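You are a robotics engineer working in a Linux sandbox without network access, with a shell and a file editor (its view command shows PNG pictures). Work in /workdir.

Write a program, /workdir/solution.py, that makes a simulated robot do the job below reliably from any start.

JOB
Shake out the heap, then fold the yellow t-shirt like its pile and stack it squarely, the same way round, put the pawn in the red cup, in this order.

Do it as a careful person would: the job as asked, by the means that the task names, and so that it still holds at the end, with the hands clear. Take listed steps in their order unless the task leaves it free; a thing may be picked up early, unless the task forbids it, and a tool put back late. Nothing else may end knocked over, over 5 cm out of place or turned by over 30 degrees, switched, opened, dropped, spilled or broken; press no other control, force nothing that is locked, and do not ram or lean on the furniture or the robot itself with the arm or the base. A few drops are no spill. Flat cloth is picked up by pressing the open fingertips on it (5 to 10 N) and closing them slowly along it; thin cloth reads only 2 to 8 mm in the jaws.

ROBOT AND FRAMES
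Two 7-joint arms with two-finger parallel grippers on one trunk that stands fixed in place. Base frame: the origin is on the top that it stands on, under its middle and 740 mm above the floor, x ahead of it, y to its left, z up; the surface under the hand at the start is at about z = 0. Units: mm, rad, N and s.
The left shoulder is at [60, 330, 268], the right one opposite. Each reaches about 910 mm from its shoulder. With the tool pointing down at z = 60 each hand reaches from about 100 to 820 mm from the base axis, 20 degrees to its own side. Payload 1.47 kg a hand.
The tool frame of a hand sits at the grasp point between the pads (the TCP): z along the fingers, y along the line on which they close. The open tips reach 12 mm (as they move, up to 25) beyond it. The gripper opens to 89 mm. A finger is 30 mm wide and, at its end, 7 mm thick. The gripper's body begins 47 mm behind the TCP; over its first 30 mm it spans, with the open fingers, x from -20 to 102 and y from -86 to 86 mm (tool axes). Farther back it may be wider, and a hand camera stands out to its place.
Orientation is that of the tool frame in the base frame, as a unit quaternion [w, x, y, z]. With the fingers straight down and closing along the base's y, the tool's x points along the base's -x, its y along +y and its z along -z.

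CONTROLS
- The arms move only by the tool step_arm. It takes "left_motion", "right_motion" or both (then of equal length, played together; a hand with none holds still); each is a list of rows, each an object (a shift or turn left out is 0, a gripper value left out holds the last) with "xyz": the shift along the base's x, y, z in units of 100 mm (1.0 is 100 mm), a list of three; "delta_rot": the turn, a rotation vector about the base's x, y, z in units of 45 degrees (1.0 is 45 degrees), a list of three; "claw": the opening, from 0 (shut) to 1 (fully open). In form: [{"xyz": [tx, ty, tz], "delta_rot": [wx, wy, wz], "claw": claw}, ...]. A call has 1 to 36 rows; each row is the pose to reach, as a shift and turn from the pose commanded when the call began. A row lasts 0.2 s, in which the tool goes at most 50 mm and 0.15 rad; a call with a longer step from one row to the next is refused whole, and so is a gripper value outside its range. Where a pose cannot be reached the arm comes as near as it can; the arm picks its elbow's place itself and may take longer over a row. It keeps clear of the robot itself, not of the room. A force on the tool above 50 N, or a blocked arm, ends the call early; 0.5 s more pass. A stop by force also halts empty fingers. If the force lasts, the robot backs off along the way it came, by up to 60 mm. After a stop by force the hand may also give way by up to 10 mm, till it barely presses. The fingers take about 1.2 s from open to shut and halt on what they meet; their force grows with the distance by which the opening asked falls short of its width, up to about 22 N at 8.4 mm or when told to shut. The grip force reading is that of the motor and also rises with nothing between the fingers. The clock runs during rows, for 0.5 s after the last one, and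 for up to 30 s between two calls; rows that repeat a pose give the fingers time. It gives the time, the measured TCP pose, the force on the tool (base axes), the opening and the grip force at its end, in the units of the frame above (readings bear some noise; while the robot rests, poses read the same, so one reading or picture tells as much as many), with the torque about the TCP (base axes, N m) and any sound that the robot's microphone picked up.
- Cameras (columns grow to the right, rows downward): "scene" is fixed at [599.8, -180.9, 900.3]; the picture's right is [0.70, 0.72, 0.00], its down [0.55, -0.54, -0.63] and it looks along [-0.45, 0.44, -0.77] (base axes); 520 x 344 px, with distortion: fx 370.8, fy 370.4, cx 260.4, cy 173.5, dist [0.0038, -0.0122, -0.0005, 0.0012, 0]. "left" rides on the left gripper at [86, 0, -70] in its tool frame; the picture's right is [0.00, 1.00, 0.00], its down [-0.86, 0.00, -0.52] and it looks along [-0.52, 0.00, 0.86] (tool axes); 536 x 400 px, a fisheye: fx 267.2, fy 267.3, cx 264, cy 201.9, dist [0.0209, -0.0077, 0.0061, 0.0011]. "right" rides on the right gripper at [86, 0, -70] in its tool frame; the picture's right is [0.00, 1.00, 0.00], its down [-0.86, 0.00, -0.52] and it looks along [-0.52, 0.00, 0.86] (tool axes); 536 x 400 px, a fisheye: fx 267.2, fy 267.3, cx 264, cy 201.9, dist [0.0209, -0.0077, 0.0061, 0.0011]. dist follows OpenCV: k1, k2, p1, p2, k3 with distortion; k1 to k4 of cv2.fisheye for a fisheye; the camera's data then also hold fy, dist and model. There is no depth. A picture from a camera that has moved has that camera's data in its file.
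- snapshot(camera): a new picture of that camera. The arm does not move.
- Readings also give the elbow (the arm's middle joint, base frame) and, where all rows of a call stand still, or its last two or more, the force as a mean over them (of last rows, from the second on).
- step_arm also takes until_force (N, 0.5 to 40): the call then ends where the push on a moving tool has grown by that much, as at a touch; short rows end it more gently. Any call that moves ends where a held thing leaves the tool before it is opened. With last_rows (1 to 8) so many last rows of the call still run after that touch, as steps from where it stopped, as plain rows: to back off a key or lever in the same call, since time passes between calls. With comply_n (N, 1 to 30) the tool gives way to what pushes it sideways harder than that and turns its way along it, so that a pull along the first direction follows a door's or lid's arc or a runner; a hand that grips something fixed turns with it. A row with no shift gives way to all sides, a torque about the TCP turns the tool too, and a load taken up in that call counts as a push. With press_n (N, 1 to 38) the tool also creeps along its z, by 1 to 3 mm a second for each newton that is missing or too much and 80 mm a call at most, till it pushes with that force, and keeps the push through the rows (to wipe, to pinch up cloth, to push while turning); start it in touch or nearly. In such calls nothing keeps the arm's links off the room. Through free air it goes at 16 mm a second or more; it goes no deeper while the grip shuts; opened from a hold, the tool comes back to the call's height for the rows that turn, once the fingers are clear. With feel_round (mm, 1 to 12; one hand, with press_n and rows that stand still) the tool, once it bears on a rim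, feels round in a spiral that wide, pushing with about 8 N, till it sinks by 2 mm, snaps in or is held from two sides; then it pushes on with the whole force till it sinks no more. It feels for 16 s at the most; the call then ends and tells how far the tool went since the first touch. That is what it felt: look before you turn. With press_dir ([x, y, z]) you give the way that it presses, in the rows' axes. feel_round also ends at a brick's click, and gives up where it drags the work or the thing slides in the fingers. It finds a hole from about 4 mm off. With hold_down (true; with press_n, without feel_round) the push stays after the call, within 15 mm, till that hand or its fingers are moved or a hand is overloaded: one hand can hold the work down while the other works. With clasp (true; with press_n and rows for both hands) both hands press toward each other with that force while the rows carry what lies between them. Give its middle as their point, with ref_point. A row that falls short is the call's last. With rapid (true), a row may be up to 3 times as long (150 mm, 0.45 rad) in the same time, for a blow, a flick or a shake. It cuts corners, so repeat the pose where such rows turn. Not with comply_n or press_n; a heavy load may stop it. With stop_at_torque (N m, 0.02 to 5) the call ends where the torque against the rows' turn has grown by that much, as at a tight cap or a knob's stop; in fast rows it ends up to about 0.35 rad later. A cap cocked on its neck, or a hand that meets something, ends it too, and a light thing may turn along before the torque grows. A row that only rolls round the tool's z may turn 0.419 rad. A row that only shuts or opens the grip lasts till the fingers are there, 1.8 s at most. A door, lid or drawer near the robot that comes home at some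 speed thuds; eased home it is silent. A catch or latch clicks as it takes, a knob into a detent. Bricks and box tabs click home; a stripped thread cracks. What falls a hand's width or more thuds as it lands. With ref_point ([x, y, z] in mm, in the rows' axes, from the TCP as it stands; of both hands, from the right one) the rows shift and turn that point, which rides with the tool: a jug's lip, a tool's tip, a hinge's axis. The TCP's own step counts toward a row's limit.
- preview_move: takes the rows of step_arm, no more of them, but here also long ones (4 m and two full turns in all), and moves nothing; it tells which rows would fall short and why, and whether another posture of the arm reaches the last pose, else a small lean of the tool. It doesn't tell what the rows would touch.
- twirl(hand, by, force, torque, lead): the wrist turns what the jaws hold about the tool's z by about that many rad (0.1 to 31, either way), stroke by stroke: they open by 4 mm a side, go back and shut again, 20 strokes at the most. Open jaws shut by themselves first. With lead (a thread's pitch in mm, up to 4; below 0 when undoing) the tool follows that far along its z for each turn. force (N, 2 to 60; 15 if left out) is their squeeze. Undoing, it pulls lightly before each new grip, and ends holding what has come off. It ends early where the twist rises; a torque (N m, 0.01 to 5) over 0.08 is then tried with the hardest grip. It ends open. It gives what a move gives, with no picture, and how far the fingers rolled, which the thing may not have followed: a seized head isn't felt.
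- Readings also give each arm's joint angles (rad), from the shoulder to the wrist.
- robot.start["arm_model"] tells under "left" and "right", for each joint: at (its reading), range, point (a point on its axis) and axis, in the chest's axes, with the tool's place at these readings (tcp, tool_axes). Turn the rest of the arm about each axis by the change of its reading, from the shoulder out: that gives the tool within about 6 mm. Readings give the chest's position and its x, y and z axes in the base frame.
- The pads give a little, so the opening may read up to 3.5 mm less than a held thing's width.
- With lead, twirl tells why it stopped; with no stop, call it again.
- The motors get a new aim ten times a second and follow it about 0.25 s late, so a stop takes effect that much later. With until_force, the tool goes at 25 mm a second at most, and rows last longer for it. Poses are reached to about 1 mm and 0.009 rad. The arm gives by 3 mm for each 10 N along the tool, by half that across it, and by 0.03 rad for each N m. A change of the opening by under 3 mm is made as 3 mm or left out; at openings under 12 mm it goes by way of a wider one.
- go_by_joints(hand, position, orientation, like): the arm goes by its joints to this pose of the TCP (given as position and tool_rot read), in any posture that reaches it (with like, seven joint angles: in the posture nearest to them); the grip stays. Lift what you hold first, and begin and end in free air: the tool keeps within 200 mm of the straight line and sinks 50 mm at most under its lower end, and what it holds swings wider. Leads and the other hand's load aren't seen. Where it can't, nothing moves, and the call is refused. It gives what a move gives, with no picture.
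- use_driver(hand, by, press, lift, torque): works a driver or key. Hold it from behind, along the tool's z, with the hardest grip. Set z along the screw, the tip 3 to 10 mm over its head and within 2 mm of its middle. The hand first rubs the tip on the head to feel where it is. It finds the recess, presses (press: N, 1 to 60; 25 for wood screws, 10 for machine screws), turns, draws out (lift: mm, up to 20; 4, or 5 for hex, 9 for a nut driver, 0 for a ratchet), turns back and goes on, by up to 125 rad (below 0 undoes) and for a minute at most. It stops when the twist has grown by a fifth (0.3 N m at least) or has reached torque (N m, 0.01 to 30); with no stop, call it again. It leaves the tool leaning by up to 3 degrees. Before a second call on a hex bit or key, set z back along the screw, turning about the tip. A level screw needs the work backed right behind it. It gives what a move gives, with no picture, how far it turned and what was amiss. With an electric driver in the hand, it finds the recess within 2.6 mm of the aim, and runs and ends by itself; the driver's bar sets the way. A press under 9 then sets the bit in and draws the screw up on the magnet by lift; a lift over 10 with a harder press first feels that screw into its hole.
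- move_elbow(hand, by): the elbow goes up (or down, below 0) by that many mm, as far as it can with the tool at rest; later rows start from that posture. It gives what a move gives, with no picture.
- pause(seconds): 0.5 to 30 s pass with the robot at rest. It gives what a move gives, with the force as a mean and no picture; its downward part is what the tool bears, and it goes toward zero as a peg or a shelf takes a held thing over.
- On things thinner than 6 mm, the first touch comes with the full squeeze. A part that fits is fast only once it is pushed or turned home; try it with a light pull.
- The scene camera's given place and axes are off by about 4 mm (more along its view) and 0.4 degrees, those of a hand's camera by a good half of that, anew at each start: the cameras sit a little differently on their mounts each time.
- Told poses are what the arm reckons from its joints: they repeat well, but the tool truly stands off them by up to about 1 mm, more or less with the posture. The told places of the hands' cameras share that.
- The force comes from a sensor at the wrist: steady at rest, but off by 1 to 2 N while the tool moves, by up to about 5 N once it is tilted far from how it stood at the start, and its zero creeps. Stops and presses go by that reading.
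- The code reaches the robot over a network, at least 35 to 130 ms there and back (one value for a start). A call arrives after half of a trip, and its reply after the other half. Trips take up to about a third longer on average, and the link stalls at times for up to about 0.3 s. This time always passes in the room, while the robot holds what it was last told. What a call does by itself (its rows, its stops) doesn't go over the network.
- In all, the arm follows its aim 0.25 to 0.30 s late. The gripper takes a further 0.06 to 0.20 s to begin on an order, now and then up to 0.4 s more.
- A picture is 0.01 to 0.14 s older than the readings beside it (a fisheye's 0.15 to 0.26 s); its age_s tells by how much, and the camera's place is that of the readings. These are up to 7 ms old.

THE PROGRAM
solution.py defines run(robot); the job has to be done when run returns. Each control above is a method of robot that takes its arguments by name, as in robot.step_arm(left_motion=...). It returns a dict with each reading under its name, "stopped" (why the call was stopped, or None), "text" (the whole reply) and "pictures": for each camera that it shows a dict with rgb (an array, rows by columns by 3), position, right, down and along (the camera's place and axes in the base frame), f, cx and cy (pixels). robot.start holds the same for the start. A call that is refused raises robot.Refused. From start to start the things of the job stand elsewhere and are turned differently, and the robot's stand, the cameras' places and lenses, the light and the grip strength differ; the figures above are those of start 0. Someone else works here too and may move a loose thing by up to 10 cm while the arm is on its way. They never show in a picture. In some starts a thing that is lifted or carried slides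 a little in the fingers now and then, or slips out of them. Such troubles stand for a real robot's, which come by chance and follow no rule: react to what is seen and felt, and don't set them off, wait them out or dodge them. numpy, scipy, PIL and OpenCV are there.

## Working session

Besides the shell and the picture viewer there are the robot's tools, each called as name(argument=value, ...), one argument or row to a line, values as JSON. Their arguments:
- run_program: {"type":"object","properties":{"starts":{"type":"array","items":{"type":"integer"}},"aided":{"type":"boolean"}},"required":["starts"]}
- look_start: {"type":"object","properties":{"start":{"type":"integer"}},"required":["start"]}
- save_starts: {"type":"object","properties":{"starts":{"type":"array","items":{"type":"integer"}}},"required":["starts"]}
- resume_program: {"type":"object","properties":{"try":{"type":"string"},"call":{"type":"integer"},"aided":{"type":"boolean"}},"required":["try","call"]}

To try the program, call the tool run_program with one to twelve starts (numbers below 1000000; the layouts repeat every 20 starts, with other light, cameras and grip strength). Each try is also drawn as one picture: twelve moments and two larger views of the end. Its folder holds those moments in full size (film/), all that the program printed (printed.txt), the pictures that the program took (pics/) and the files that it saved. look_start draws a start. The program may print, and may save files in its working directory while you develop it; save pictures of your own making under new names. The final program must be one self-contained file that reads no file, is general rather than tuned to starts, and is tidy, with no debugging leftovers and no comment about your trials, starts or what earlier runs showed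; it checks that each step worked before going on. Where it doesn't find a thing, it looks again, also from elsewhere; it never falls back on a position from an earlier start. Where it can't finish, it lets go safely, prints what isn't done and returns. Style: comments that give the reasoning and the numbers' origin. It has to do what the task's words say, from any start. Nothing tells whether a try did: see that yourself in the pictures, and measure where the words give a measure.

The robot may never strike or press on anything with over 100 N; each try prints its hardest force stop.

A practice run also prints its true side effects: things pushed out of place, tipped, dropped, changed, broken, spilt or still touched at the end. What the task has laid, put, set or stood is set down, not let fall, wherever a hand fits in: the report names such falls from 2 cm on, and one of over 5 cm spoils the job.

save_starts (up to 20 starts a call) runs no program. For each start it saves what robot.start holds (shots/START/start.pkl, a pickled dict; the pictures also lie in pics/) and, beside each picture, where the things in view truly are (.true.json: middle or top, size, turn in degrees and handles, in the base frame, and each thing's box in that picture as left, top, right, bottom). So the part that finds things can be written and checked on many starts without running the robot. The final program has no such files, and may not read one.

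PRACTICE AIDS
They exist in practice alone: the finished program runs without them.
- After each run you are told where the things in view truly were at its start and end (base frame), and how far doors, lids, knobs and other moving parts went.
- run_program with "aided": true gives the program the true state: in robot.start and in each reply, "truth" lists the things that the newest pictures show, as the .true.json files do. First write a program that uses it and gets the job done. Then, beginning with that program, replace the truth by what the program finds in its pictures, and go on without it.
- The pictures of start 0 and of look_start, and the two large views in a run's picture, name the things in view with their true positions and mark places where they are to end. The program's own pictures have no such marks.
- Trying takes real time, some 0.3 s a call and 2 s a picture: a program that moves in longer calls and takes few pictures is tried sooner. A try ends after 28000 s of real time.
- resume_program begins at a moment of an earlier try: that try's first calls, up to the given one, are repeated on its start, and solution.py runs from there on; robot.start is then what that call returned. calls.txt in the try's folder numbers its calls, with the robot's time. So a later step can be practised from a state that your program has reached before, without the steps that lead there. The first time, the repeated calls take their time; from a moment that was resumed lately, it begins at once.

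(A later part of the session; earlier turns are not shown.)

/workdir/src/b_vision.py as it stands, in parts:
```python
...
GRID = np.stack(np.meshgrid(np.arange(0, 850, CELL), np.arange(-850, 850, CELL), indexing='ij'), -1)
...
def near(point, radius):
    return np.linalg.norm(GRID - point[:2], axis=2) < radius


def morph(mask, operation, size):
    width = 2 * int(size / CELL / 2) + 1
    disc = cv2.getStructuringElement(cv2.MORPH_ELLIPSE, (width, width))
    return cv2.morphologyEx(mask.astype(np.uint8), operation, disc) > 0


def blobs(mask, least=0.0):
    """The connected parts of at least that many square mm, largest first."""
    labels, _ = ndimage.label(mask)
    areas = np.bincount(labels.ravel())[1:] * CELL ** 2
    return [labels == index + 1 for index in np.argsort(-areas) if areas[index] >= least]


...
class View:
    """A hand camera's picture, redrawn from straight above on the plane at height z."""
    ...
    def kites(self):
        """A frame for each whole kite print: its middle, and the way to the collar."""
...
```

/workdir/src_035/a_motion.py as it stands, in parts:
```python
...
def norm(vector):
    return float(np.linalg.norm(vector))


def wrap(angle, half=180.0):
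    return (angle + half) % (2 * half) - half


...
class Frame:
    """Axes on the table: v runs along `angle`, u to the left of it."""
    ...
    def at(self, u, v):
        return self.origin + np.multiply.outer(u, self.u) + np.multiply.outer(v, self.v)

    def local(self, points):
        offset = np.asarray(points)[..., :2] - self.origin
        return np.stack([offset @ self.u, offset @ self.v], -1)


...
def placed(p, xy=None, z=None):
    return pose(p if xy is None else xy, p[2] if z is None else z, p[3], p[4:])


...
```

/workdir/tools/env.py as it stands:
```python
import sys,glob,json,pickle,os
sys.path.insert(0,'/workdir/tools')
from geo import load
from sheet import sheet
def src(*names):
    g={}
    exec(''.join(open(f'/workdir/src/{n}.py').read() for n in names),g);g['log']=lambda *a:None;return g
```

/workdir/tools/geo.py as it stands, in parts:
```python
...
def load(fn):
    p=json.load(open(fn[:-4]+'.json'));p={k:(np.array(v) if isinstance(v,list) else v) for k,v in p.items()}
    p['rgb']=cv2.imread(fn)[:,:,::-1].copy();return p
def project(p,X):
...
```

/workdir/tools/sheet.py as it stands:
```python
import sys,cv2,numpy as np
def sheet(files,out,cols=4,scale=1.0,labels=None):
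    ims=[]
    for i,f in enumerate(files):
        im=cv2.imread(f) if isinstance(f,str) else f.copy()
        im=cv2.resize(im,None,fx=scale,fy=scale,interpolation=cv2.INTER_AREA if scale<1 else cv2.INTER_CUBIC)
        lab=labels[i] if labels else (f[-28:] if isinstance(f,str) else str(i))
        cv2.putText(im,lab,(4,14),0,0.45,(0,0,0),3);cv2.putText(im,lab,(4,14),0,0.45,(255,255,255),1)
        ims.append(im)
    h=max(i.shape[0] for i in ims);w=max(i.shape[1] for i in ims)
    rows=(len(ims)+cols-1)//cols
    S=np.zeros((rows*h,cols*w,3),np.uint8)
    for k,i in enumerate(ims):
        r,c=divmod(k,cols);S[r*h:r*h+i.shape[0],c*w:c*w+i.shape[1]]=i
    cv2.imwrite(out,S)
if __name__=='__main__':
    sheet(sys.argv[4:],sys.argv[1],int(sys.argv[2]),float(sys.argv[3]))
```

run_program(
  starts=[100,101,103,104,106,107,109,110,112,113,115,118],
)

```text
start 100: the program ran to its end; ended at 352 s after 187 calls; force stops 0; side effects: none; picture: runs/036_start100/film.png
truly, at the start (base frame, mm): yellow t-shirt middle [369.0, 13.0, 35.0], its own corners (two of the hem, then the upper outer ends) [[468.0, 31.0, 2.0], [381.0, 50.0, 2.0], [291.0, 76.0, 6.0], [407.0, -79.0, 1.0]], the middle of its top edge [273.0, -24.0, 8.0], 22% lying open; pawn middle [217.0, 608.0, 23.0], turned -74.0 degrees; red cup middle [342.0, 625.0, 29.0], turned -106.0 degrees; folded yellow t-shirt middle [399.0, 292.0, 30.0], turned -66.0 degrees; folded yellow t-shirt middle [396.0, 287.0, 10.0], turned -69.0 degrees
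truly, at the end (base frame, mm): yellow t-shirt middle [398.0, 289.0, 55.0], its own corners (two of the hem, then the upper outer ends) [[456.0, 368.0, 62.0], [479.0, 284.0, 54.0], [436.0, 228.0, 58.0], [390.0, 316.0, 50.0]], the middle of its top edge [487.0, 319.0, 63.0], 27% lying open; pawn middle [340.0, 625.0, 27.0], turned -88.0 degrees; red cup middle [342.0, 625.0, 29.0], turned -106.0 degrees; folded green shorts middle [296.0, -337.0, 23.0], turned -89.0 degrees; reel holder middle [310.0, -500.0, 22.0], turned 0.0 degrees; black cord reel middle [402.0, -580.0, 21.0], turned -90.0 degrees; folded green shorts middle [283.0, -347.0, 7.0], turned -91.0 degrees; red cord reel middle [341.0, -580.0, 21.0], turned -90.0 degrees; folded yellow t-shirt middle [399.0, 292.0, 30.0], turned -66.0 degrees; orange cord reel middle [279.0, -580.0, 21.0], turned -90.0 degrees; green shorts middle [574.0, -591.0, 22.0], its own corners (two of the hem, then the upper outer ends) [[551.0, -647.0, 2.0], [557.0, -539.0, 1.0], [580.0, -544.0, 15.0], [602.0, -552.0, 1.0]], the middle of its top edge [559.0, -505.0, 24.0], 28% lying open; folded yellow t-shirt middle [396.0, 287.0, 10.0], turned -69.0 degrees; white cord reel middle [217.0, -580.0, 21.0], turned -90.0 degrees

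start 101: the program ran to its end; ended at 579 s after 296 calls; force stops 0; side effects: none; picture: runs/036_start101/film.png
truly, at the start (base frame, mm): yellow t-shirt middle [319.0, -237.0, 35.0], its own corners (two of the hem, then the upper outer ends) [[418.0, -219.0, 2.0], [331.0, -200.0, 2.0], [241.0, -174.0, 6.0], [357.0, -329.0, 1.0]], the middle of its top edge [223.0, -274.0, 8.0], 22% lying open; pawn middle [277.0, 366.0, 23.0], turned -62.0 degrees; red cup middle [367.0, 284.0, 29.0], turned -105.0 degrees; folded yellow t-shirt middle [211.0, 98.0, 30.0], turned -102.0 degrees; folded yellow t-shirt middle [202.0, 92.0, 10.0], turned -104.0 degrees
truly, at the end (base frame, mm): yellow t-shirt middle [209.0, 98.0, 55.0], its own corners (two of the hem, then the upper outer ends) [[310.0, 103.0, 61.0], [284.0, 51.0, 58.0], [191.0, 38.0, 60.0], [222.0, 123.0, 49.0]], the middle of its top edge [300.0, 70.0, 56.0], 27% lying open; pawn middle [366.0, 284.0, 27.0], turned -61.0 degrees; red cup middle [367.0, 284.0, 29.0], turned -105.0 degrees; folded yellow t-shirt middle [211.0, 98.0, 30.0], turned -102.0 degrees; folded yellow t-shirt middle [202.0, 92.0, 10.0], turned -104.0 degrees

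start 103: the program ran to its end; ended at 314 s after 164 calls; force stops 0; side effects: none; picture: runs/036_start103/film.png
truly, at the start (base frame, mm): yellow t-shirt middle [369.0, -187.0, 35.0], its own corners (two of the hem, then the upper outer ends) [[468.0, -169.0, 2.0], [381.0, -150.0, 2.0], [291.0, -124.0, 6.0], [407.0, -279.0, 1.0]], the middle of its top edge [273.0, -224.0, 8.0], 22% lying open; pawn middle [210.0, 421.0, 23.0], turned -114.0 degrees; red cup middle [336.0, 450.0, 29.0], turned -84.0 degrees; folded yellow t-shirt middle [402.0, 108.0, 30.0], turned -81.0 degrees; folded yellow t-shirt middle [397.0, 104.0, 10.0], turned -84.0 degrees
truly, at the end (base frame, mm): yellow t-shirt middle [400.0, 106.0, 54.0], its own corners (two of the hem, then the upper outer ends) [[482.0, 159.0, 51.0], [500.0, 86.0, 56.0], [400.0, 63.0, 63.0], [398.0, 136.0, 59.0]], the middle of its top edge [487.0, 133.0, 51.0], 26% lying open; pawn middle [333.0, 455.0, 27.0], turned -128.0 degrees; red cup middle [337.0, 451.0, 29.0], turned -82.0 degrees; folded green shorts middle [296.0, -537.0, 23.0], turned -89.0 degrees; folded green shorts middle [283.0, -547.0, 7.0], turned -91.0 degrees; folded yellow t-shirt middle [402.0, 108.0, 30.0], turned -81.0 degrees; folded yellow t-shirt middle [397.0, 104.0, 10.0], turned -84.0 degrees

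start 104: the program ran to its end; ended at 284 s after 147 calls; force stops 0; side effects: none; picture: runs/036_start104/film.png
truly, at the start (base frame, mm): yellow t-shirt middle [371.0, -193.0, 35.0], its own corners (two of the hem, then the upper outer ends) [[272.0, -211.0, 2.0], [359.0, -230.0, 2.0], [449.0, -256.0, 6.0], [333.0, -101.0, 1.0]], the middle of its top edge [467.0, -156.0, 8.0], 23% lying open; pawn middle [200.0, 392.0, 23.0], turned -56.0 degrees; red cup middle [322.0, 367.0, 29.0], turned -107.0 degrees; folded yellow t-shirt middle [428.0, 140.0, 30.0], turned -105.0 degrees; folded yellow t-shirt middle [418.0, 134.0, 10.0], turned -108.0 degrees
truly, at the end (base frame, mm): yellow t-shirt middle [421.0, 136.0, 54.0], its own corners (two of the hem, then the upper outer ends) [[518.0, 141.0, 52.0], [493.0, 81.0, 53.0], [421.0, 87.0, 56.0], [410.0, 150.0, 52.0]], the middle of its top edge [512.0, 113.0, 54.0], 27% lying open; pawn middle [323.0, 371.0, 27.0], turned -116.0 degrees; red cup middle [322.0, 367.0, 29.0], turned -107.0 degrees; folded yellow t-shirt middle [428.0, 140.0, 30.0], turned -105.0 degrees; folded yellow t-shirt middle [418.0, 134.0, 10.0], turned -108.0 degrees

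start 106: the program ran to its end; ended at 285 s after 150 calls; force stops 0; side effects: none; picture: runs/036_start106/film.png
truly, at the start (base frame, mm): yellow t-shirt middle [371.0, 7.0, 35.0], its own corners (two of the hem, then the upper outer ends) [[272.0, -11.0, 2.0], [359.0, -30.0, 2.0], [449.0, -56.0, 6.0], [333.0, 99.0, 1.0]], the middle of its top edge [467.0, 44.0, 8.0], 23% lying open; pawn middle [183.0, 604.0, 23.0], turned -109.0 degrees; red cup middle [457.0, 555.0, 29.0], turned -122.0 degrees; folded yellow t-shirt middle [391.0, 278.0, 30.0], turned -68.0 degrees; folded yellow t-shirt middle [387.0, 273.0, 10.0], turned -71.0 degrees
truly, at the end (base frame, mm): yellow t-shirt middle [393.0, 282.0, 55.0], its own corners (two of the hem, then the upper outer ends) [[473.0, 347.0, 58.0], [482.0, 279.0, 56.0], [422.0, 233.0, 54.0], [362.0, 325.0, 51.0]], the middle of its top edge [482.0, 307.0, 61.0], 27% lying open; pawn middle [453.0, 553.0, 27.0], turned -124.0 degrees; red cup middle [457.0, 555.0, 29.0], turned -122.0 degrees; folded yellow t-shirt middle [391.0, 278.0, 30.0], turned -68.0 degrees; folded green shorts middle [296.0, -337.0, 23.0], turned -89.0 degrees; folded yellow t-shirt middle [387.0, 273.0, 10.0], turned -71.0 degrees; reel holder middle [310.0, -500.0, 22.0], turned 0.0 degrees; black cord reel middle [402.0, -580.0, 21.0], turned -90.0 degrees; folded green shorts middle [283.0, -347.0, 7.0], turned -91.0 degrees; red cord reel middle [341.0, -580.0, 21.0], turned -90.0 degrees; orange cord reel middle [279.0, -580.0, 21.0], turned -90.0 degrees; green shorts middle [574.0, -591.0, 22.0], its own corners (two of the hem, then the upper outer ends) [[551.0, -647.0, 2.0], [557.0, -539.0, 1.0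], [580.0, -544.0, 15.0], [602.0, -552.0, 1.0]], the middle of its top edge [559.0, -505.0, 24.0], 28% lying open; white cord reel middle [217.0, -580.0, 21.0], turned -90.0 degrees

start 107: the program ran to its end; ended at 315 s after 167 calls; force stops 0; side effects: none; picture: runs/036_start107/film.png
truly, at the start (base frame, mm): yellow t-shirt middle [319.0, -237.0, 35.0], its own corners (two of the hem, then the upper outer ends) [[418.0, -219.0, 2.0], [331.0, -200.0, 2.0], [241.0, -174.0, 6.0], [357.0, -329.0, 1.0]], the middle of its top edge [223.0, -274.0, 8.0], 22% lying open; pawn middle [175.0, 244.0, 23.0], turned -78.0 degrees; red cup middle [272.0, 350.0, 29.0], turned -122.0 degrees; folded yellow t-shirt middle [345.0, 107.0, 30.0], turned -78.0 degrees; folded yellow t-shirt middle [340.0, 103.0, 10.0], turned -80.0 degrees
truly, at the end (base frame, mm): yellow t-shirt middle [335.0, 104.0, 54.0], its own corners (two of the hem, then the upper outer ends) [[417.0, 151.0, 50.0], [433.0, 92.0, 51.0], [340.0, 80.0, 56.0], [352.0, 150.0, 50.0]], the middle of its top edge [423.0, 129.0, 52.0], 28% lying open; pawn middle [271.0, 351.0, 27.0], turned -108.0 degrees; red cup middle [272.0, 350.0, 29.0], turned -122.0 degrees; folded yellow t-shirt middle [345.0, 107.0, 30.0], turned -78.0 degrees; folded yellow t-shirt middle [340.0, 103.0, 10.0], turned -80.0 degrees

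start 109: the program ran to its end; ended at 288 s after 147 calls; force stops 0; side effects: none; picture: runs/036_start109/film.png
truly, at the start (base frame, mm): yellow t-shirt middle [371.0, -193.0, 35.0], its own corners (two of the hem, then the upper outer ends) [[272.0, -211.0, 2.0], [359.0, -230.0, 2.0], [449.0, -256.0, 6.0], [333.0, -101.0, 1.0]], the middle of its top edge [467.0, -156.0, 8.0], 23% lying open; pawn middle [186.0, 430.0, 23.0], turned -53.0 degrees; red cup middle [319.0, 421.0, 29.0], turned -99.0 degrees; folded yellow t-shirt middle [308.0, 105.0, 30.0], turned -103.0 degrees; folded yellow t-shirt middle [298.0, 99.0, 10.0], turned -106.0 degrees
truly, at the end (base frame, mm): yellow t-shirt middle [302.0, 104.0, 54.0], its own corners (two of the hem, then the upper outer ends) [[404.0, 118.0, 65.0], [369.0, 43.0, 51.0], [307.0, 58.0, 49.0], [334.0, 172.0, 47.0]], the middle of its top edge [384.0, 75.0, 52.0], 28% lying open; pawn middle [324.0, 426.0, 27.0], turned -116.0 degrees; red cup middle [319.0, 418.0, 29.0], turned -100.0 degrees; folded yellow t-shirt middle [308.0, 105.0, 30.0], turned -103.0 degrees; folded yellow t-shirt middle [298.0, 99.0, 10.0], turned -106.0 degrees

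start 110: the program ran to its end; ended at 326 s after 172 calls; force stops 0; side effects: none; picture: runs/036_start110/film.png
truly, at the start (base frame, mm): yellow t-shirt middle [319.0, -237.0, 35.0], its own corners (two of the hem, then the upper outer ends) [[418.0, -219.0, 2.0], [331.0, -200.0, 2.0], [241.0, -174.0, 6.0], [357.0, -329.0, 1.0]], the middle of its top edge [223.0, -274.0, 8.0], 22% lying open; pawn middle [170.0, 366.0, 23.0], turned -97.0 degrees; red cup middle [354.0, 343.0, 29.0], turned -96.0 degrees; folded yellow t-shirt middle [350.0, 10.0, 30.0], turned -99.0 degrees; folded yellow t-shirt middle [342.0, 4.0, 10.0], turned -101.0 degrees
truly, at the end (base frame, mm): yellow t-shirt middle [341.0, 9.0, 55.0], its own corners (two of the hem, then the upper outer ends) [[429.0, 19.0, 50.0], [420.0, -37.0, 52.0], [340.0, -42.0, 49.0], [340.0, 26.0, 45.0]], the middle of its top edge [434.0, -3.0, 51.0], 27% lying open; pawn middle [351.0, 353.0, 27.0], turned -141.0 degrees; red cup middle [354.0, 343.0, 29.0], turned -96.0 degrees; folded yellow t-shirt middle [350.0, 10.0, 30.0], turned -99.0 degrees; folded yellow t-shirt middle [342.0, 4.0, 10.0], turned -101.0 degrees

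start 112: the program ran to its end; ended at 325 s after 172 calls; force stops 0; side effects: none; picture: runs/036_start112/film.png
truly, at the start (base frame, mm): yellow t-shirt middle [319.0, -237.0, 35.0], its own corners (two of the hem, then the upper outer ends) [[418.0, -219.0, 2.0], [331.0, -200.0, 2.0], [241.0, -174.0, 6.0], [357.0, -329.0, 1.0]], the middle of its top edge [223.0, -274.0, 8.0], 22% lying open; pawn middle [220.0, 234.0, 23.0], turned -55.0 degrees; red cup middle [367.0, 291.0, 29.0], turned -116.0 degrees; folded yellow t-shirt middle [254.0, 98.0, 30.0], turned -82.0 degrees; folded yellow t-shirt middle [249.0, 93.0, 10.0], turned -85.0 degrees
truly, at the end (base frame, mm): yellow t-shirt middle [242.0, 91.0, 54.0], its own corners (two of the hem, then the upper outer ends) [[318.0, 144.0, 52.0], [340.0, 64.0, 51.0], [251.0, 50.0, 63.0], [230.0, 113.0, 49.0]], the middle of its top edge [337.0, 100.0, 47.0], 28% lying open; pawn middle [365.0, 291.0, 27.0], turned -84.0 degrees; red cup middle [367.0, 291.0, 29.0], turned -116.0 degrees; folded yellow t-shirt middle [254.0, 98.0, 30.0], turned -82.0 degrees; folded yellow t-shirt middle [249.0, 93.0, 10.0], turned -85.0 degrees

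start 113: the program ran to its end; ended at 324 s after 173 calls; force stops 0; side effects: none; picture: runs/036_start113/film.png
truly, at the start (base frame, mm): yellow t-shirt middle [319.0, -237.0, 35.0], its own corners (two of the hem, then the upper outer ends) [[418.0, -219.0, 2.0], [331.0, -200.0, 2.0], [241.0, -174.0, 6.0], [357.0, -329.0, 1.0]], the middle of its top edge [223.0, -274.0, 8.0], 22% lying open; pawn middle [186.0, 369.0, 23.0], turned -70.0 degrees; red cup middle [410.0, 235.0, 29.0], turned -85.0 degrees; folded yellow t-shirt middle [319.0, -10.0, 30.0], turned -64.0 degrees; folded yellow t-shirt middle [316.0, -17.0, 10.0], turned -67.0 degrees
truly, at the end (base frame, mm): yellow t-shirt middle [308.0, -20.0, 55.0], its own corners (two of the hem, then the upper outer ends) [[382.0, 39.0, 50.0], [407.0, -6.0, 55.0], [321.0, -72.0, 49.0], [277.0, 18.0, 53.0]], the middle of its top edge [392.0, 3.0, 57.0], 27% lying open; pawn middle [412.0, 236.0, 27.0], turned -161.0 degrees; red cup middle [410.0, 236.0, 29.0], turned -85.0 degrees; folded yellow t-shirt middle [319.0, -10.0, 30.0], turned -64.0 degrees; folded yellow t-shirt middle [316.0, -17.0, 10.0], turned -67.0 degrees

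start 115: the program ran to its end; ended at 275 s after 146 calls; force stops 0; side effects: none; picture: runs/036_start115/film.png
truly, at the start (base frame, mm): yellow t-shirt middle [321.0, -243.0, 35.0], its own corners (two of the hem, then the upper outer ends) [[222.0, -261.0, 2.0], [309.0, -280.0, 2.0], [399.0, -306.0, 6.0], [283.0, -151.0, 1.0]], the middle of its top edge [417.0, -206.0, 8.0], 23% lying open; pawn middle [294.0, 263.0, 23.0], turned -55.0 degrees; red cup middle [340.0, 356.0, 29.0], turned -99.0 degrees; folded yellow t-shirt middle [296.0, 102.0, 30.0], turned -87.0 degrees; folded yellow t-shirt middle [291.0, 95.0, 10.0], turned -90.0 degrees
truly, at the end (base frame, mm): yellow t-shirt middle [284.0, 101.0, 55.0], its own corners (two of the hem, then the upper outer ends) [[379.0, 157.0, 61.0], [369.0, 71.0, 52.0], [300.0, 44.0, 50.0], [292.0, 155.0, 54.0]], the middle of its top edge [379.0, 99.0, 55.0], 26% lying open; pawn middle [341.0, 360.0, 27.0], turned -56.0 degrees; red cup middle [340.0, 356.0, 29.0], turned -99.0 degrees; folded yellow t-shirt middle [296.0, 102.0, 30.0], turned -87.0 degrees; folded yellow t-shirt middle [291.0, 95.0, 10.0], turned -90.0 degrees

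start 118: the program ran to its end; ended at 297 s after 148 calls; force stops 0; side effects: none; picture: runs/036_start118/film.png
truly, at the start (base frame, mm): yellow t-shirt middle [321.0, -243.0, 35.0], its own corners (two of the hem, then the upper outer ends) [[222.0, -261.0, 2.0], [309.0, -280.0, 2.0], [399.0, -306.0, 6.0], [283.0, -151.0, 1.0]], the middle of its top edge [417.0, -206.0, 8.0], 23% lying open; pawn middle [196.0, 256.0, 23.0], turned -109.0 degrees; red cup middle [388.0, 244.0, 29.0], turned -120.0 degrees; folded yellow t-shirt middle [192.0, 108.0, 30.0], turned -94.0 degrees; folded yellow t-shirt middle [186.0, 102.0, 10.0], turned -97.0 degrees
truly, at the end (base frame, mm): yellow t-shirt middle [178.0, 102.0, 54.0], its own corners (two of the hem, then the upper outer ends) [[272.0, 126.0, 58.0], [268.0, 55.0, 59.0], [175.0, 67.0, 50.0], [160.0, 122.0, 62.0]], the middle of its top edge [269.0, 85.0, 65.0], 27% lying open; pawn middle [388.0, 245.0, 27.0], turned -153.0 degrees; red cup middle [388.0, 244.0, 29.0], turned -120.0 degrees; folded yellow t-shirt middle [192.0, 108.0, 30.0], turned -94.0 degrees; folded yellow t-shirt middle [186.0, 102.0, 10.0], turned -97.0 degrees
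```

```bash
cd /workdir; cp solution.py dev/final_036.py; ls runs/036_start100 runs/036_start100/film; ls runs/036_start100/pics | tail -14; cat runs/036_start*/printed.txt | head -5; cat tools/onpile.py; tail -32 runs/036_start100/calls.txt | cut -c1-140; cat runs/036_start100/pics/$(ls runs/036_start100/pics | grep json | tail -1) | head -c 700
```

```text
runs/036_start100:
calls.txt
film
film.png
pics
printed.txt
solution.py

runs/036_start100/film:
00_0s.png
01_24s.png
02_42s.png
03_67s.png
04_85s.png
05_111s.png
06_132s.png
07_168s.png
08_198s.png
09_247s.png
10_295s.png
11_352s.png
175_right.json
175_right.png
182_right.json
182_right.png
195_right.json
195_right.png
205_left.json
205_left.png
207_left.json
207_left.png
216_left.json
216_left.png
224_left.json
224_left.png
# onpile.py out cols z files... : orthographic view in the true pile frame with its true box
import sys,cv2,numpy as np;sys.path.insert(0,'/workdir/tools')
from sheet import sheet
from geo import load
from env import src
g=src('a_motion','b_vision')
ims=[];S=1.4;H=140
for f in sys.argv[4:]:
    p=load(f);t=p.get('truth')
    P=max([x for x in p['all'] if x['name'].startswith('folded y')],key=lambda x:x['centre'][2])
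    F=g['Frame'](P['centre'],P['yaw']+90)
    k=np.arange(-H,H,1/S);u,v=np.meshgrid(-k,-k)
    pts=np.dstack([F.at(u,v),np.full(u.shape,float(sys.argv[3]))])
    im=cv2.remap(cv2.imread(f),g['project'](p,pts).astype(np.float32),None,cv2.INTER_CUBIC)
    px=lambda q:tuple(((H-np.array(q))*S).astype(int).tolist())
    cv2.rectangle(im,px((90,99.5)),px((-90,-99.5)),(255,0,0),1)
    if t and abs(F.local(np.array(t['centre']))).max()<60:
        for q in t['corners']: cv2.circle(im,px(F.local(np.array(q))),3,(0,0,255),-1)
        for q in t['own_corners']: cv2.circle(im,px(F.local(np.array(q))),3,(0,160,0),-1)
        cv2.circle(im,px(F.local(np.array(t['neck']))),3,(255,255,0),-1)
    ims.append(im)
sheet(ims,sys.argv[1],int(sys.argv[2]),1,[f.replace('runs/','')[:-4] for f in sys.argv[4:]])
156 292.8 s step_arm
157 295.0 s step_arm
158 296.2 s step_arm
159 297.4 s step_arm
160 297.8 s snapshot
161 299.9 s step_arm
162 304.6 s step_arm
163 308.2 s step_arm
164 311.5 s step_arm
165 313.1 s step_arm
166 315.2 s go_by_joints
167 317.3 s go_by_joints
168 319.6 s go_by_joints
169 319.9 s snapshot
170 321.9 s go_by_joints
171 322.3 s snapshot
172 324.6 s go_by_joints
173 324.6 s preview_move
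174 327.9 s step_arm
175 330.6 s step_arm
176 332.2 s step_arm
177 335.6 s step_arm
178 338.4 s step_arm
179 338.7 s snapshot
180 341.1 s step_arm
181 345.1 s step_arm
182 346.7 s step_arm
183 348.3 s step_arm
184 349.6 s step_arm
185 350.6 s step_arm
186 351.0 s snapshot
187 352.2 s step_arm
{"position": [380.6, 646.2, 242.0], "right": [0.4942, -0.8694, -0.0025], "down": [-0.7434, -0.4241, 0.517], "along": [-0.4506, -0.2536, -0.8559], "f": 267.2, "cx": 264.0, "cy": 201.9, "fy": 267.3, "dist": [0.0209, -0.0077, 0.0061, 0.0011], "model": "fisheye", "age_s": 0.189}
```

View /workdir/runs/036_start101/film.png

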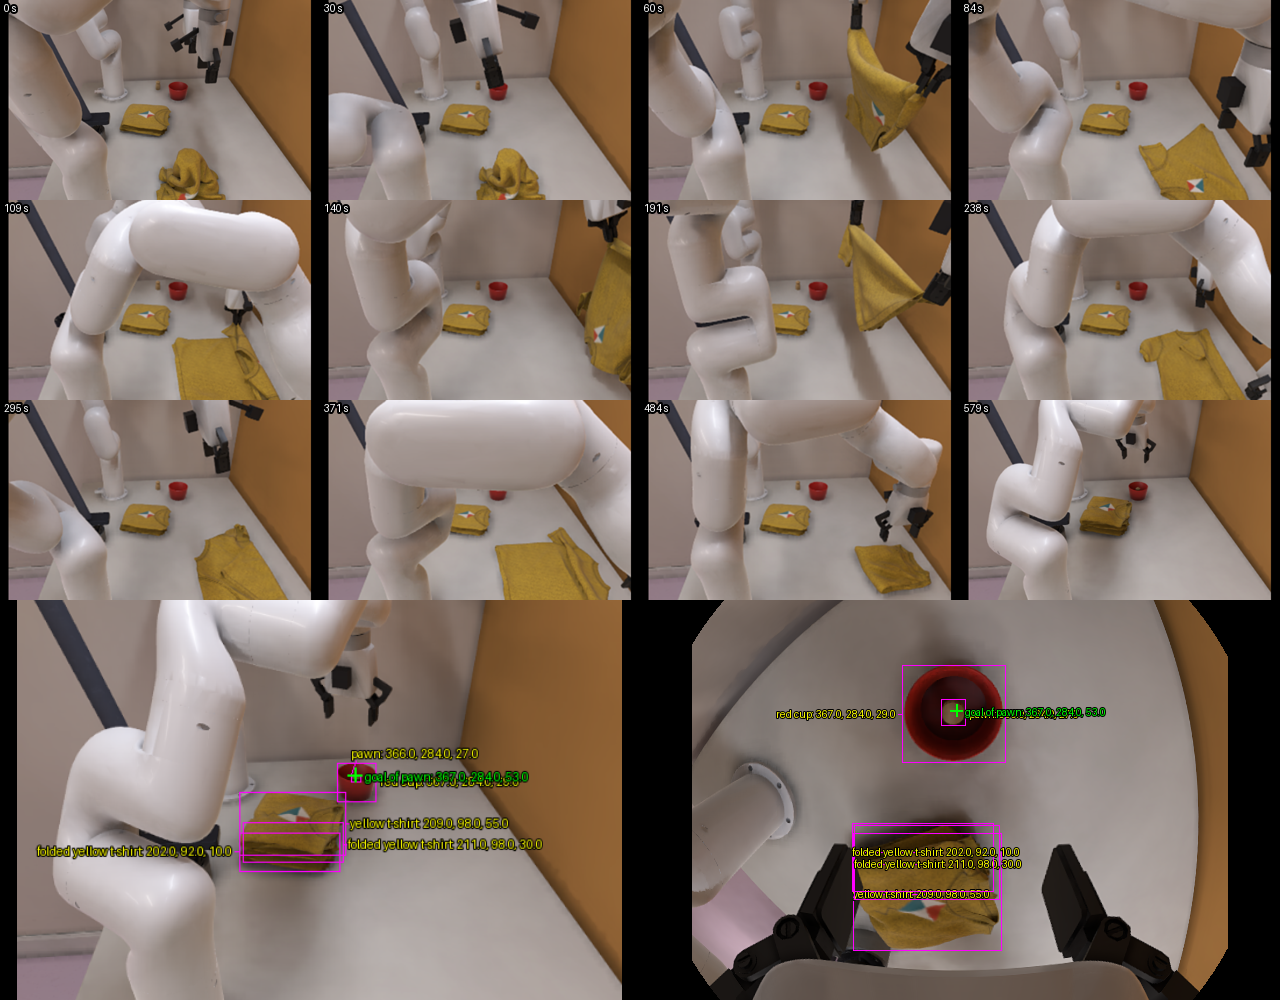

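```bash
cd /workdir; ls shots | head -30 | tr '\n' ' '; cat > tools/judge.py <<'EOF'
# judge.py out dirs... : the last picture from above the pile, redrawn in the true pile frame, with measures
import sys,glob,json,cv2,numpy as np;sys.path.insert(0,'/workdir/tools')
from sheet import sheet
from geo import load
from env import src
g=src('a_motion','b_vision');globals().update({k:v for k,v in g.items() if not k.startswith('__')})
def pile_of(n):
    for f in glob.glob(f'/workdir/shots/{n%20}/**/*.true.json',recursive=True):
        j=json.load(open(f));j=j if isinstance(j,list) else next(v for v in j.values() if isinstance(v,list))
        c=[x for x in j if x['name'].startswith('folded y')]
        if c:
            P=max(c,key=lambda x:x['centre'][2])
            if P['centre'][2]>20: return Frame(P['centre'],P['yaw']+90)
ims=[];names=[];S=1.4;H=140;Z=62
for d in sys.argv[2:]:
    d,*o=d.split(':');F=pile_of(int(d.split('start')[1])) if not o else Frame([float(x) for x in o[:2]],float(o[2])+90)
    for f in sorted(glob.glob(d+'/pics/*.png'))[::-1]:
        p=load(f)
        if p['model']=='fisheye' and abs(p['position'][2]-400)<6 and norm(p['position'][:2]-F.origin)<170: break
    else: print(d,'no picture');continue
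    v=View(p,Z);cl=morph(ndimage.binary_fill_holes(v.yellow),cv2.MORPH_OPEN,4)
    st=next(q for q in blobs(cl,5000) if q[near(F.origin,30)].any());L=F.local(GRID[st])
    k=[k for k in v.kites() if norm(k.origin-F.origin)<70]
    lo,hi=np.percentile(L,0.3,0),np.percentile(L,99.7,0)
    print(d[5:],f[-13:-4],'u',lo[0].round(),hi[0].round(),'v',lo[1].round(),hi[1].round(),'size',(hi-lo).round(),'kite',F.local(k[0].origin).round() if k else None,round(wrap(k[0].angle-F.angle)) if k else '')
    kk=np.arange(-H,H,1/S);u,w=np.meshgrid(-kk,-kk)
    im=cv2.remap(cv2.imread(f),project(p,np.dstack([F.at(u,w),np.full(u.shape,Z)])).astype(np.float32),None,cv2.INTER_CUBIC)
    px=lambda q:tuple(((H-np.array(q))*S).astype(int).tolist())
    cv2.rectangle(im,px((90,99.5)),px((-90,-99.5)),(255,0,0),1);cv2.rectangle(im,px((115,124.5)),px((-115,-124.5)),(0,0,255),1)
    ims.append(im);names.append(d[5:])
sheet(ims,sys.argv[1],4,1,names)
EOF
python3 tools/judge.py view/p.png runs/036_*
```

```text
0 1 10 11 12 13 14 15 16 17 18 19 2 20 21 22 23 24 26 29 3 36 4 40 41 42 43 44 45 46 036_start100 /205_left u -85.0 84.0 v -90.0 90.0 size [170. 180.] kite [-0.  3.] -1
036_start101 321_right u -85.0 87.0 v -89.0 91.0 size [172. 180.] kite [3. 4.] -3
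036_start103 178_right u -81.0 83.0 v -90.0 92.0 size [164. 183.] kite [10.  2.] 5
036_start104 157_right u -89.0 78.0 v -91.0 88.0 size [166. 178.] kite [-3.  4.] -3
036_start106 /162_left u -81.0 87.0 v -84.0 105.0 size [168. 188.] kite [ 3. 10.] -3
036_start107 181_right u -91.0 88.0 v -95.0 86.0 size [179. 181.] kite [ 9. -6.] 2
036_start109 158_right u -89.0 79.0 v -91.0 93.0 size [168. 185.] kite [-7. -8.] -4
036_start110 185_right u -82.0 87.0 v -97.0 84.0 size [168. 182.] kite [ 4. -3.] 1
036_start112 186_right u -88.0 86.0 v -99.0 84.0 size [174. 183.] kite [ 2. -2.] 3
036_start113 187_right u -87.0 77.0 v -98.0 87.0 size [164. 185.] kite [-10. -16.] -4
036_start115 156_right u -83.0 83.0 v -94.0 86.0 size [166. 180.] kite [ 2. -5.] -3
036_start118 159_right u -92.0 79.0 v -95.0 81.0 size [171. 176.] kite [-12. -10.] -1
```

View /workdir/view/p.png

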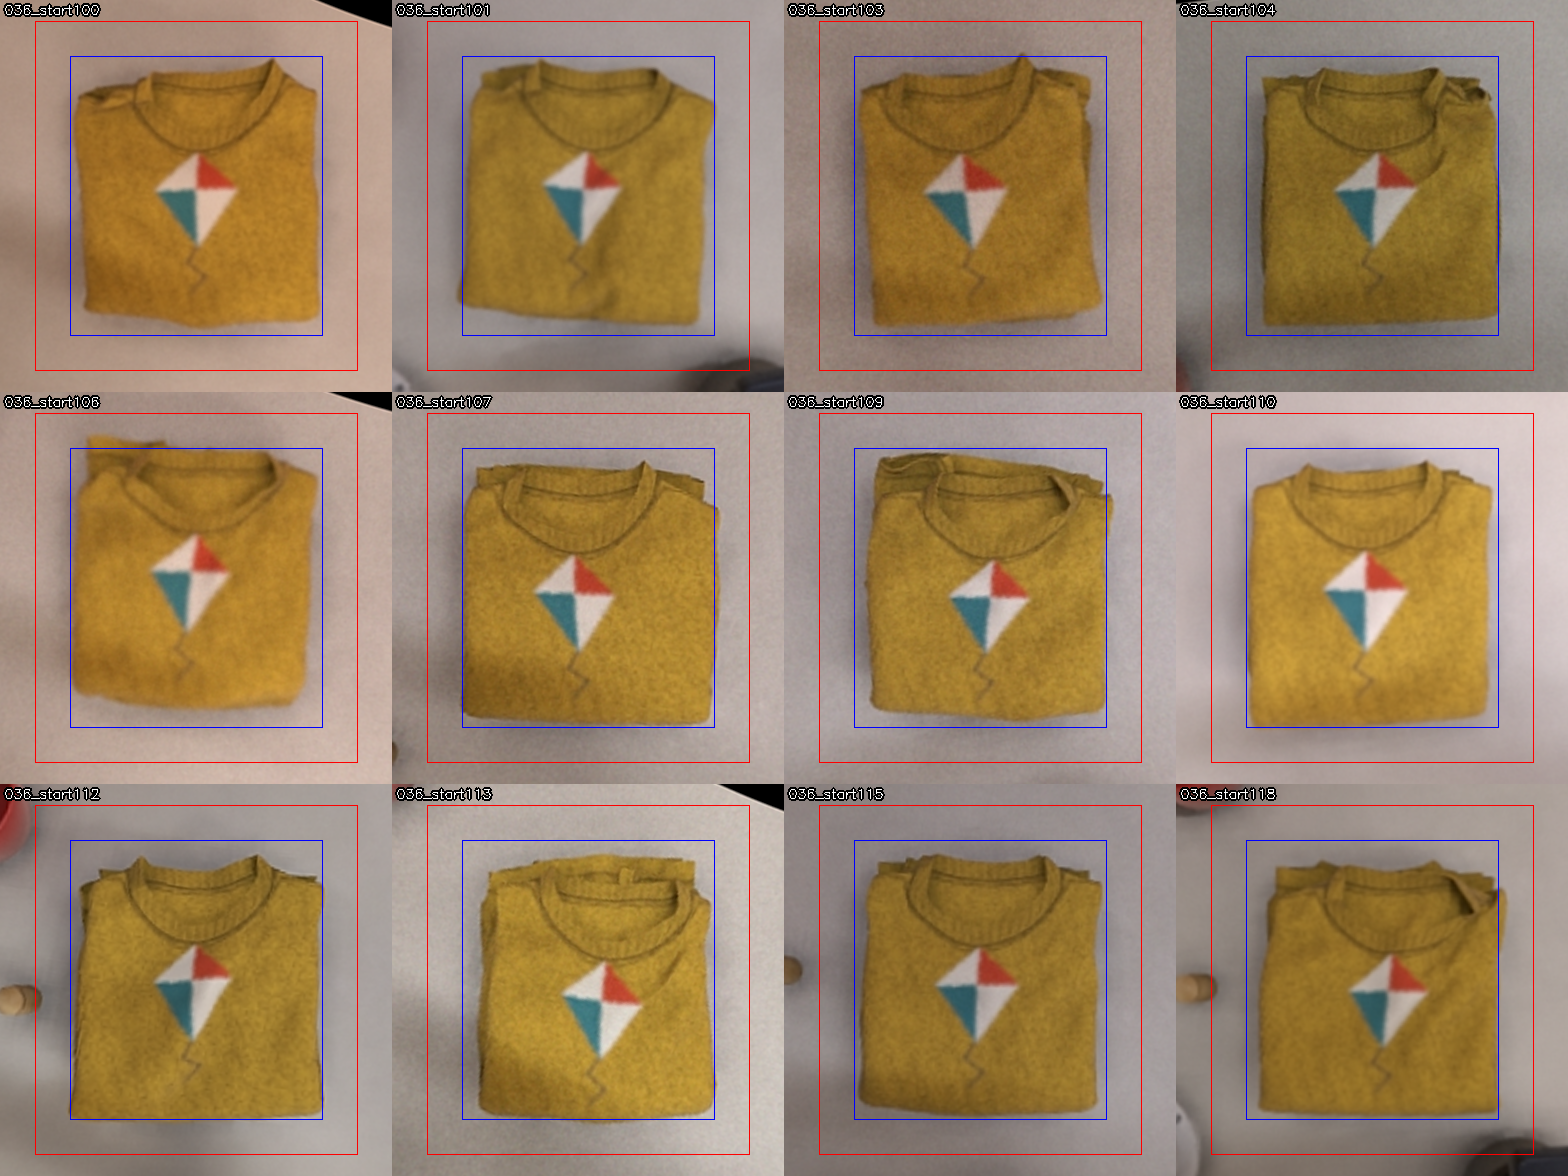

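```bash
cd /workdir; python3 - <<'EOF'
import json,glob,numpy as np
f=sorted(glob.glob('runs/035_start242/v*placed.json'))[0]
j=json.load(open(f));print(j['truth']);print([x for x in j['all'] if x['name'].startswith('folded y')][0])
for d in sorted(glob.glob('runs/035_*')+glob.glob('runs/032_*')):
    f=sorted(glob.glob(d+'/v*placed.json'))
    if f: t=json.load(open(f[0]))['truth'];print(d[5:],t.get('size'),t.get('yaw'))
EOF
python3 tools/sheet.py view/p.png 5 0.56 $(ls runs/036_start101/pics/*.png | sed -n '7,31p')
```

```text
{'name': 'yellow t-shirt', 'centre': [226.0, 99.0, 55.0], 'corners': [[337.0, 151.0, 45.0], [166.0, 198.0, 50.0], [130.0, 39.0, 56.0], [287.0, 2.0, 66.0]], 'top_z': 80.0, 'own_corners': [[320.0, 97.0, 52.0], [305.0, 47.0, 59.0], [238.0, 39.0, 52.0], [215.0, 121.0, 48.0]], 'lies_open': 0.26, 'neck': [312.0, 65.0, 61.0]}
{'name': 'folded yellow t-shirt', 'centre': [230.0, 102.0, 30.0], 'size': [180.0, 199.0, 20.0], 'yaw': -100.0, 'tilt': 0, 'foot_top_z': [20.0, 41.0]}
032_start201 None None
032_start202 None None
032_start204 None None
032_start206 None None
032_start209 None None
032_start210 None None
032_start211 None None
032_start214 None None
032_start215 None None
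032_start216 None None
032_start218 None None
032_start219 None None
035_start242 None None
035_start245 None None
035_start246 None None
035_start248 None None
035_start251 None None
035_start253 None None
035_start254 None None
035_start256 None None
035_start257 None None
035_start259 None None
```

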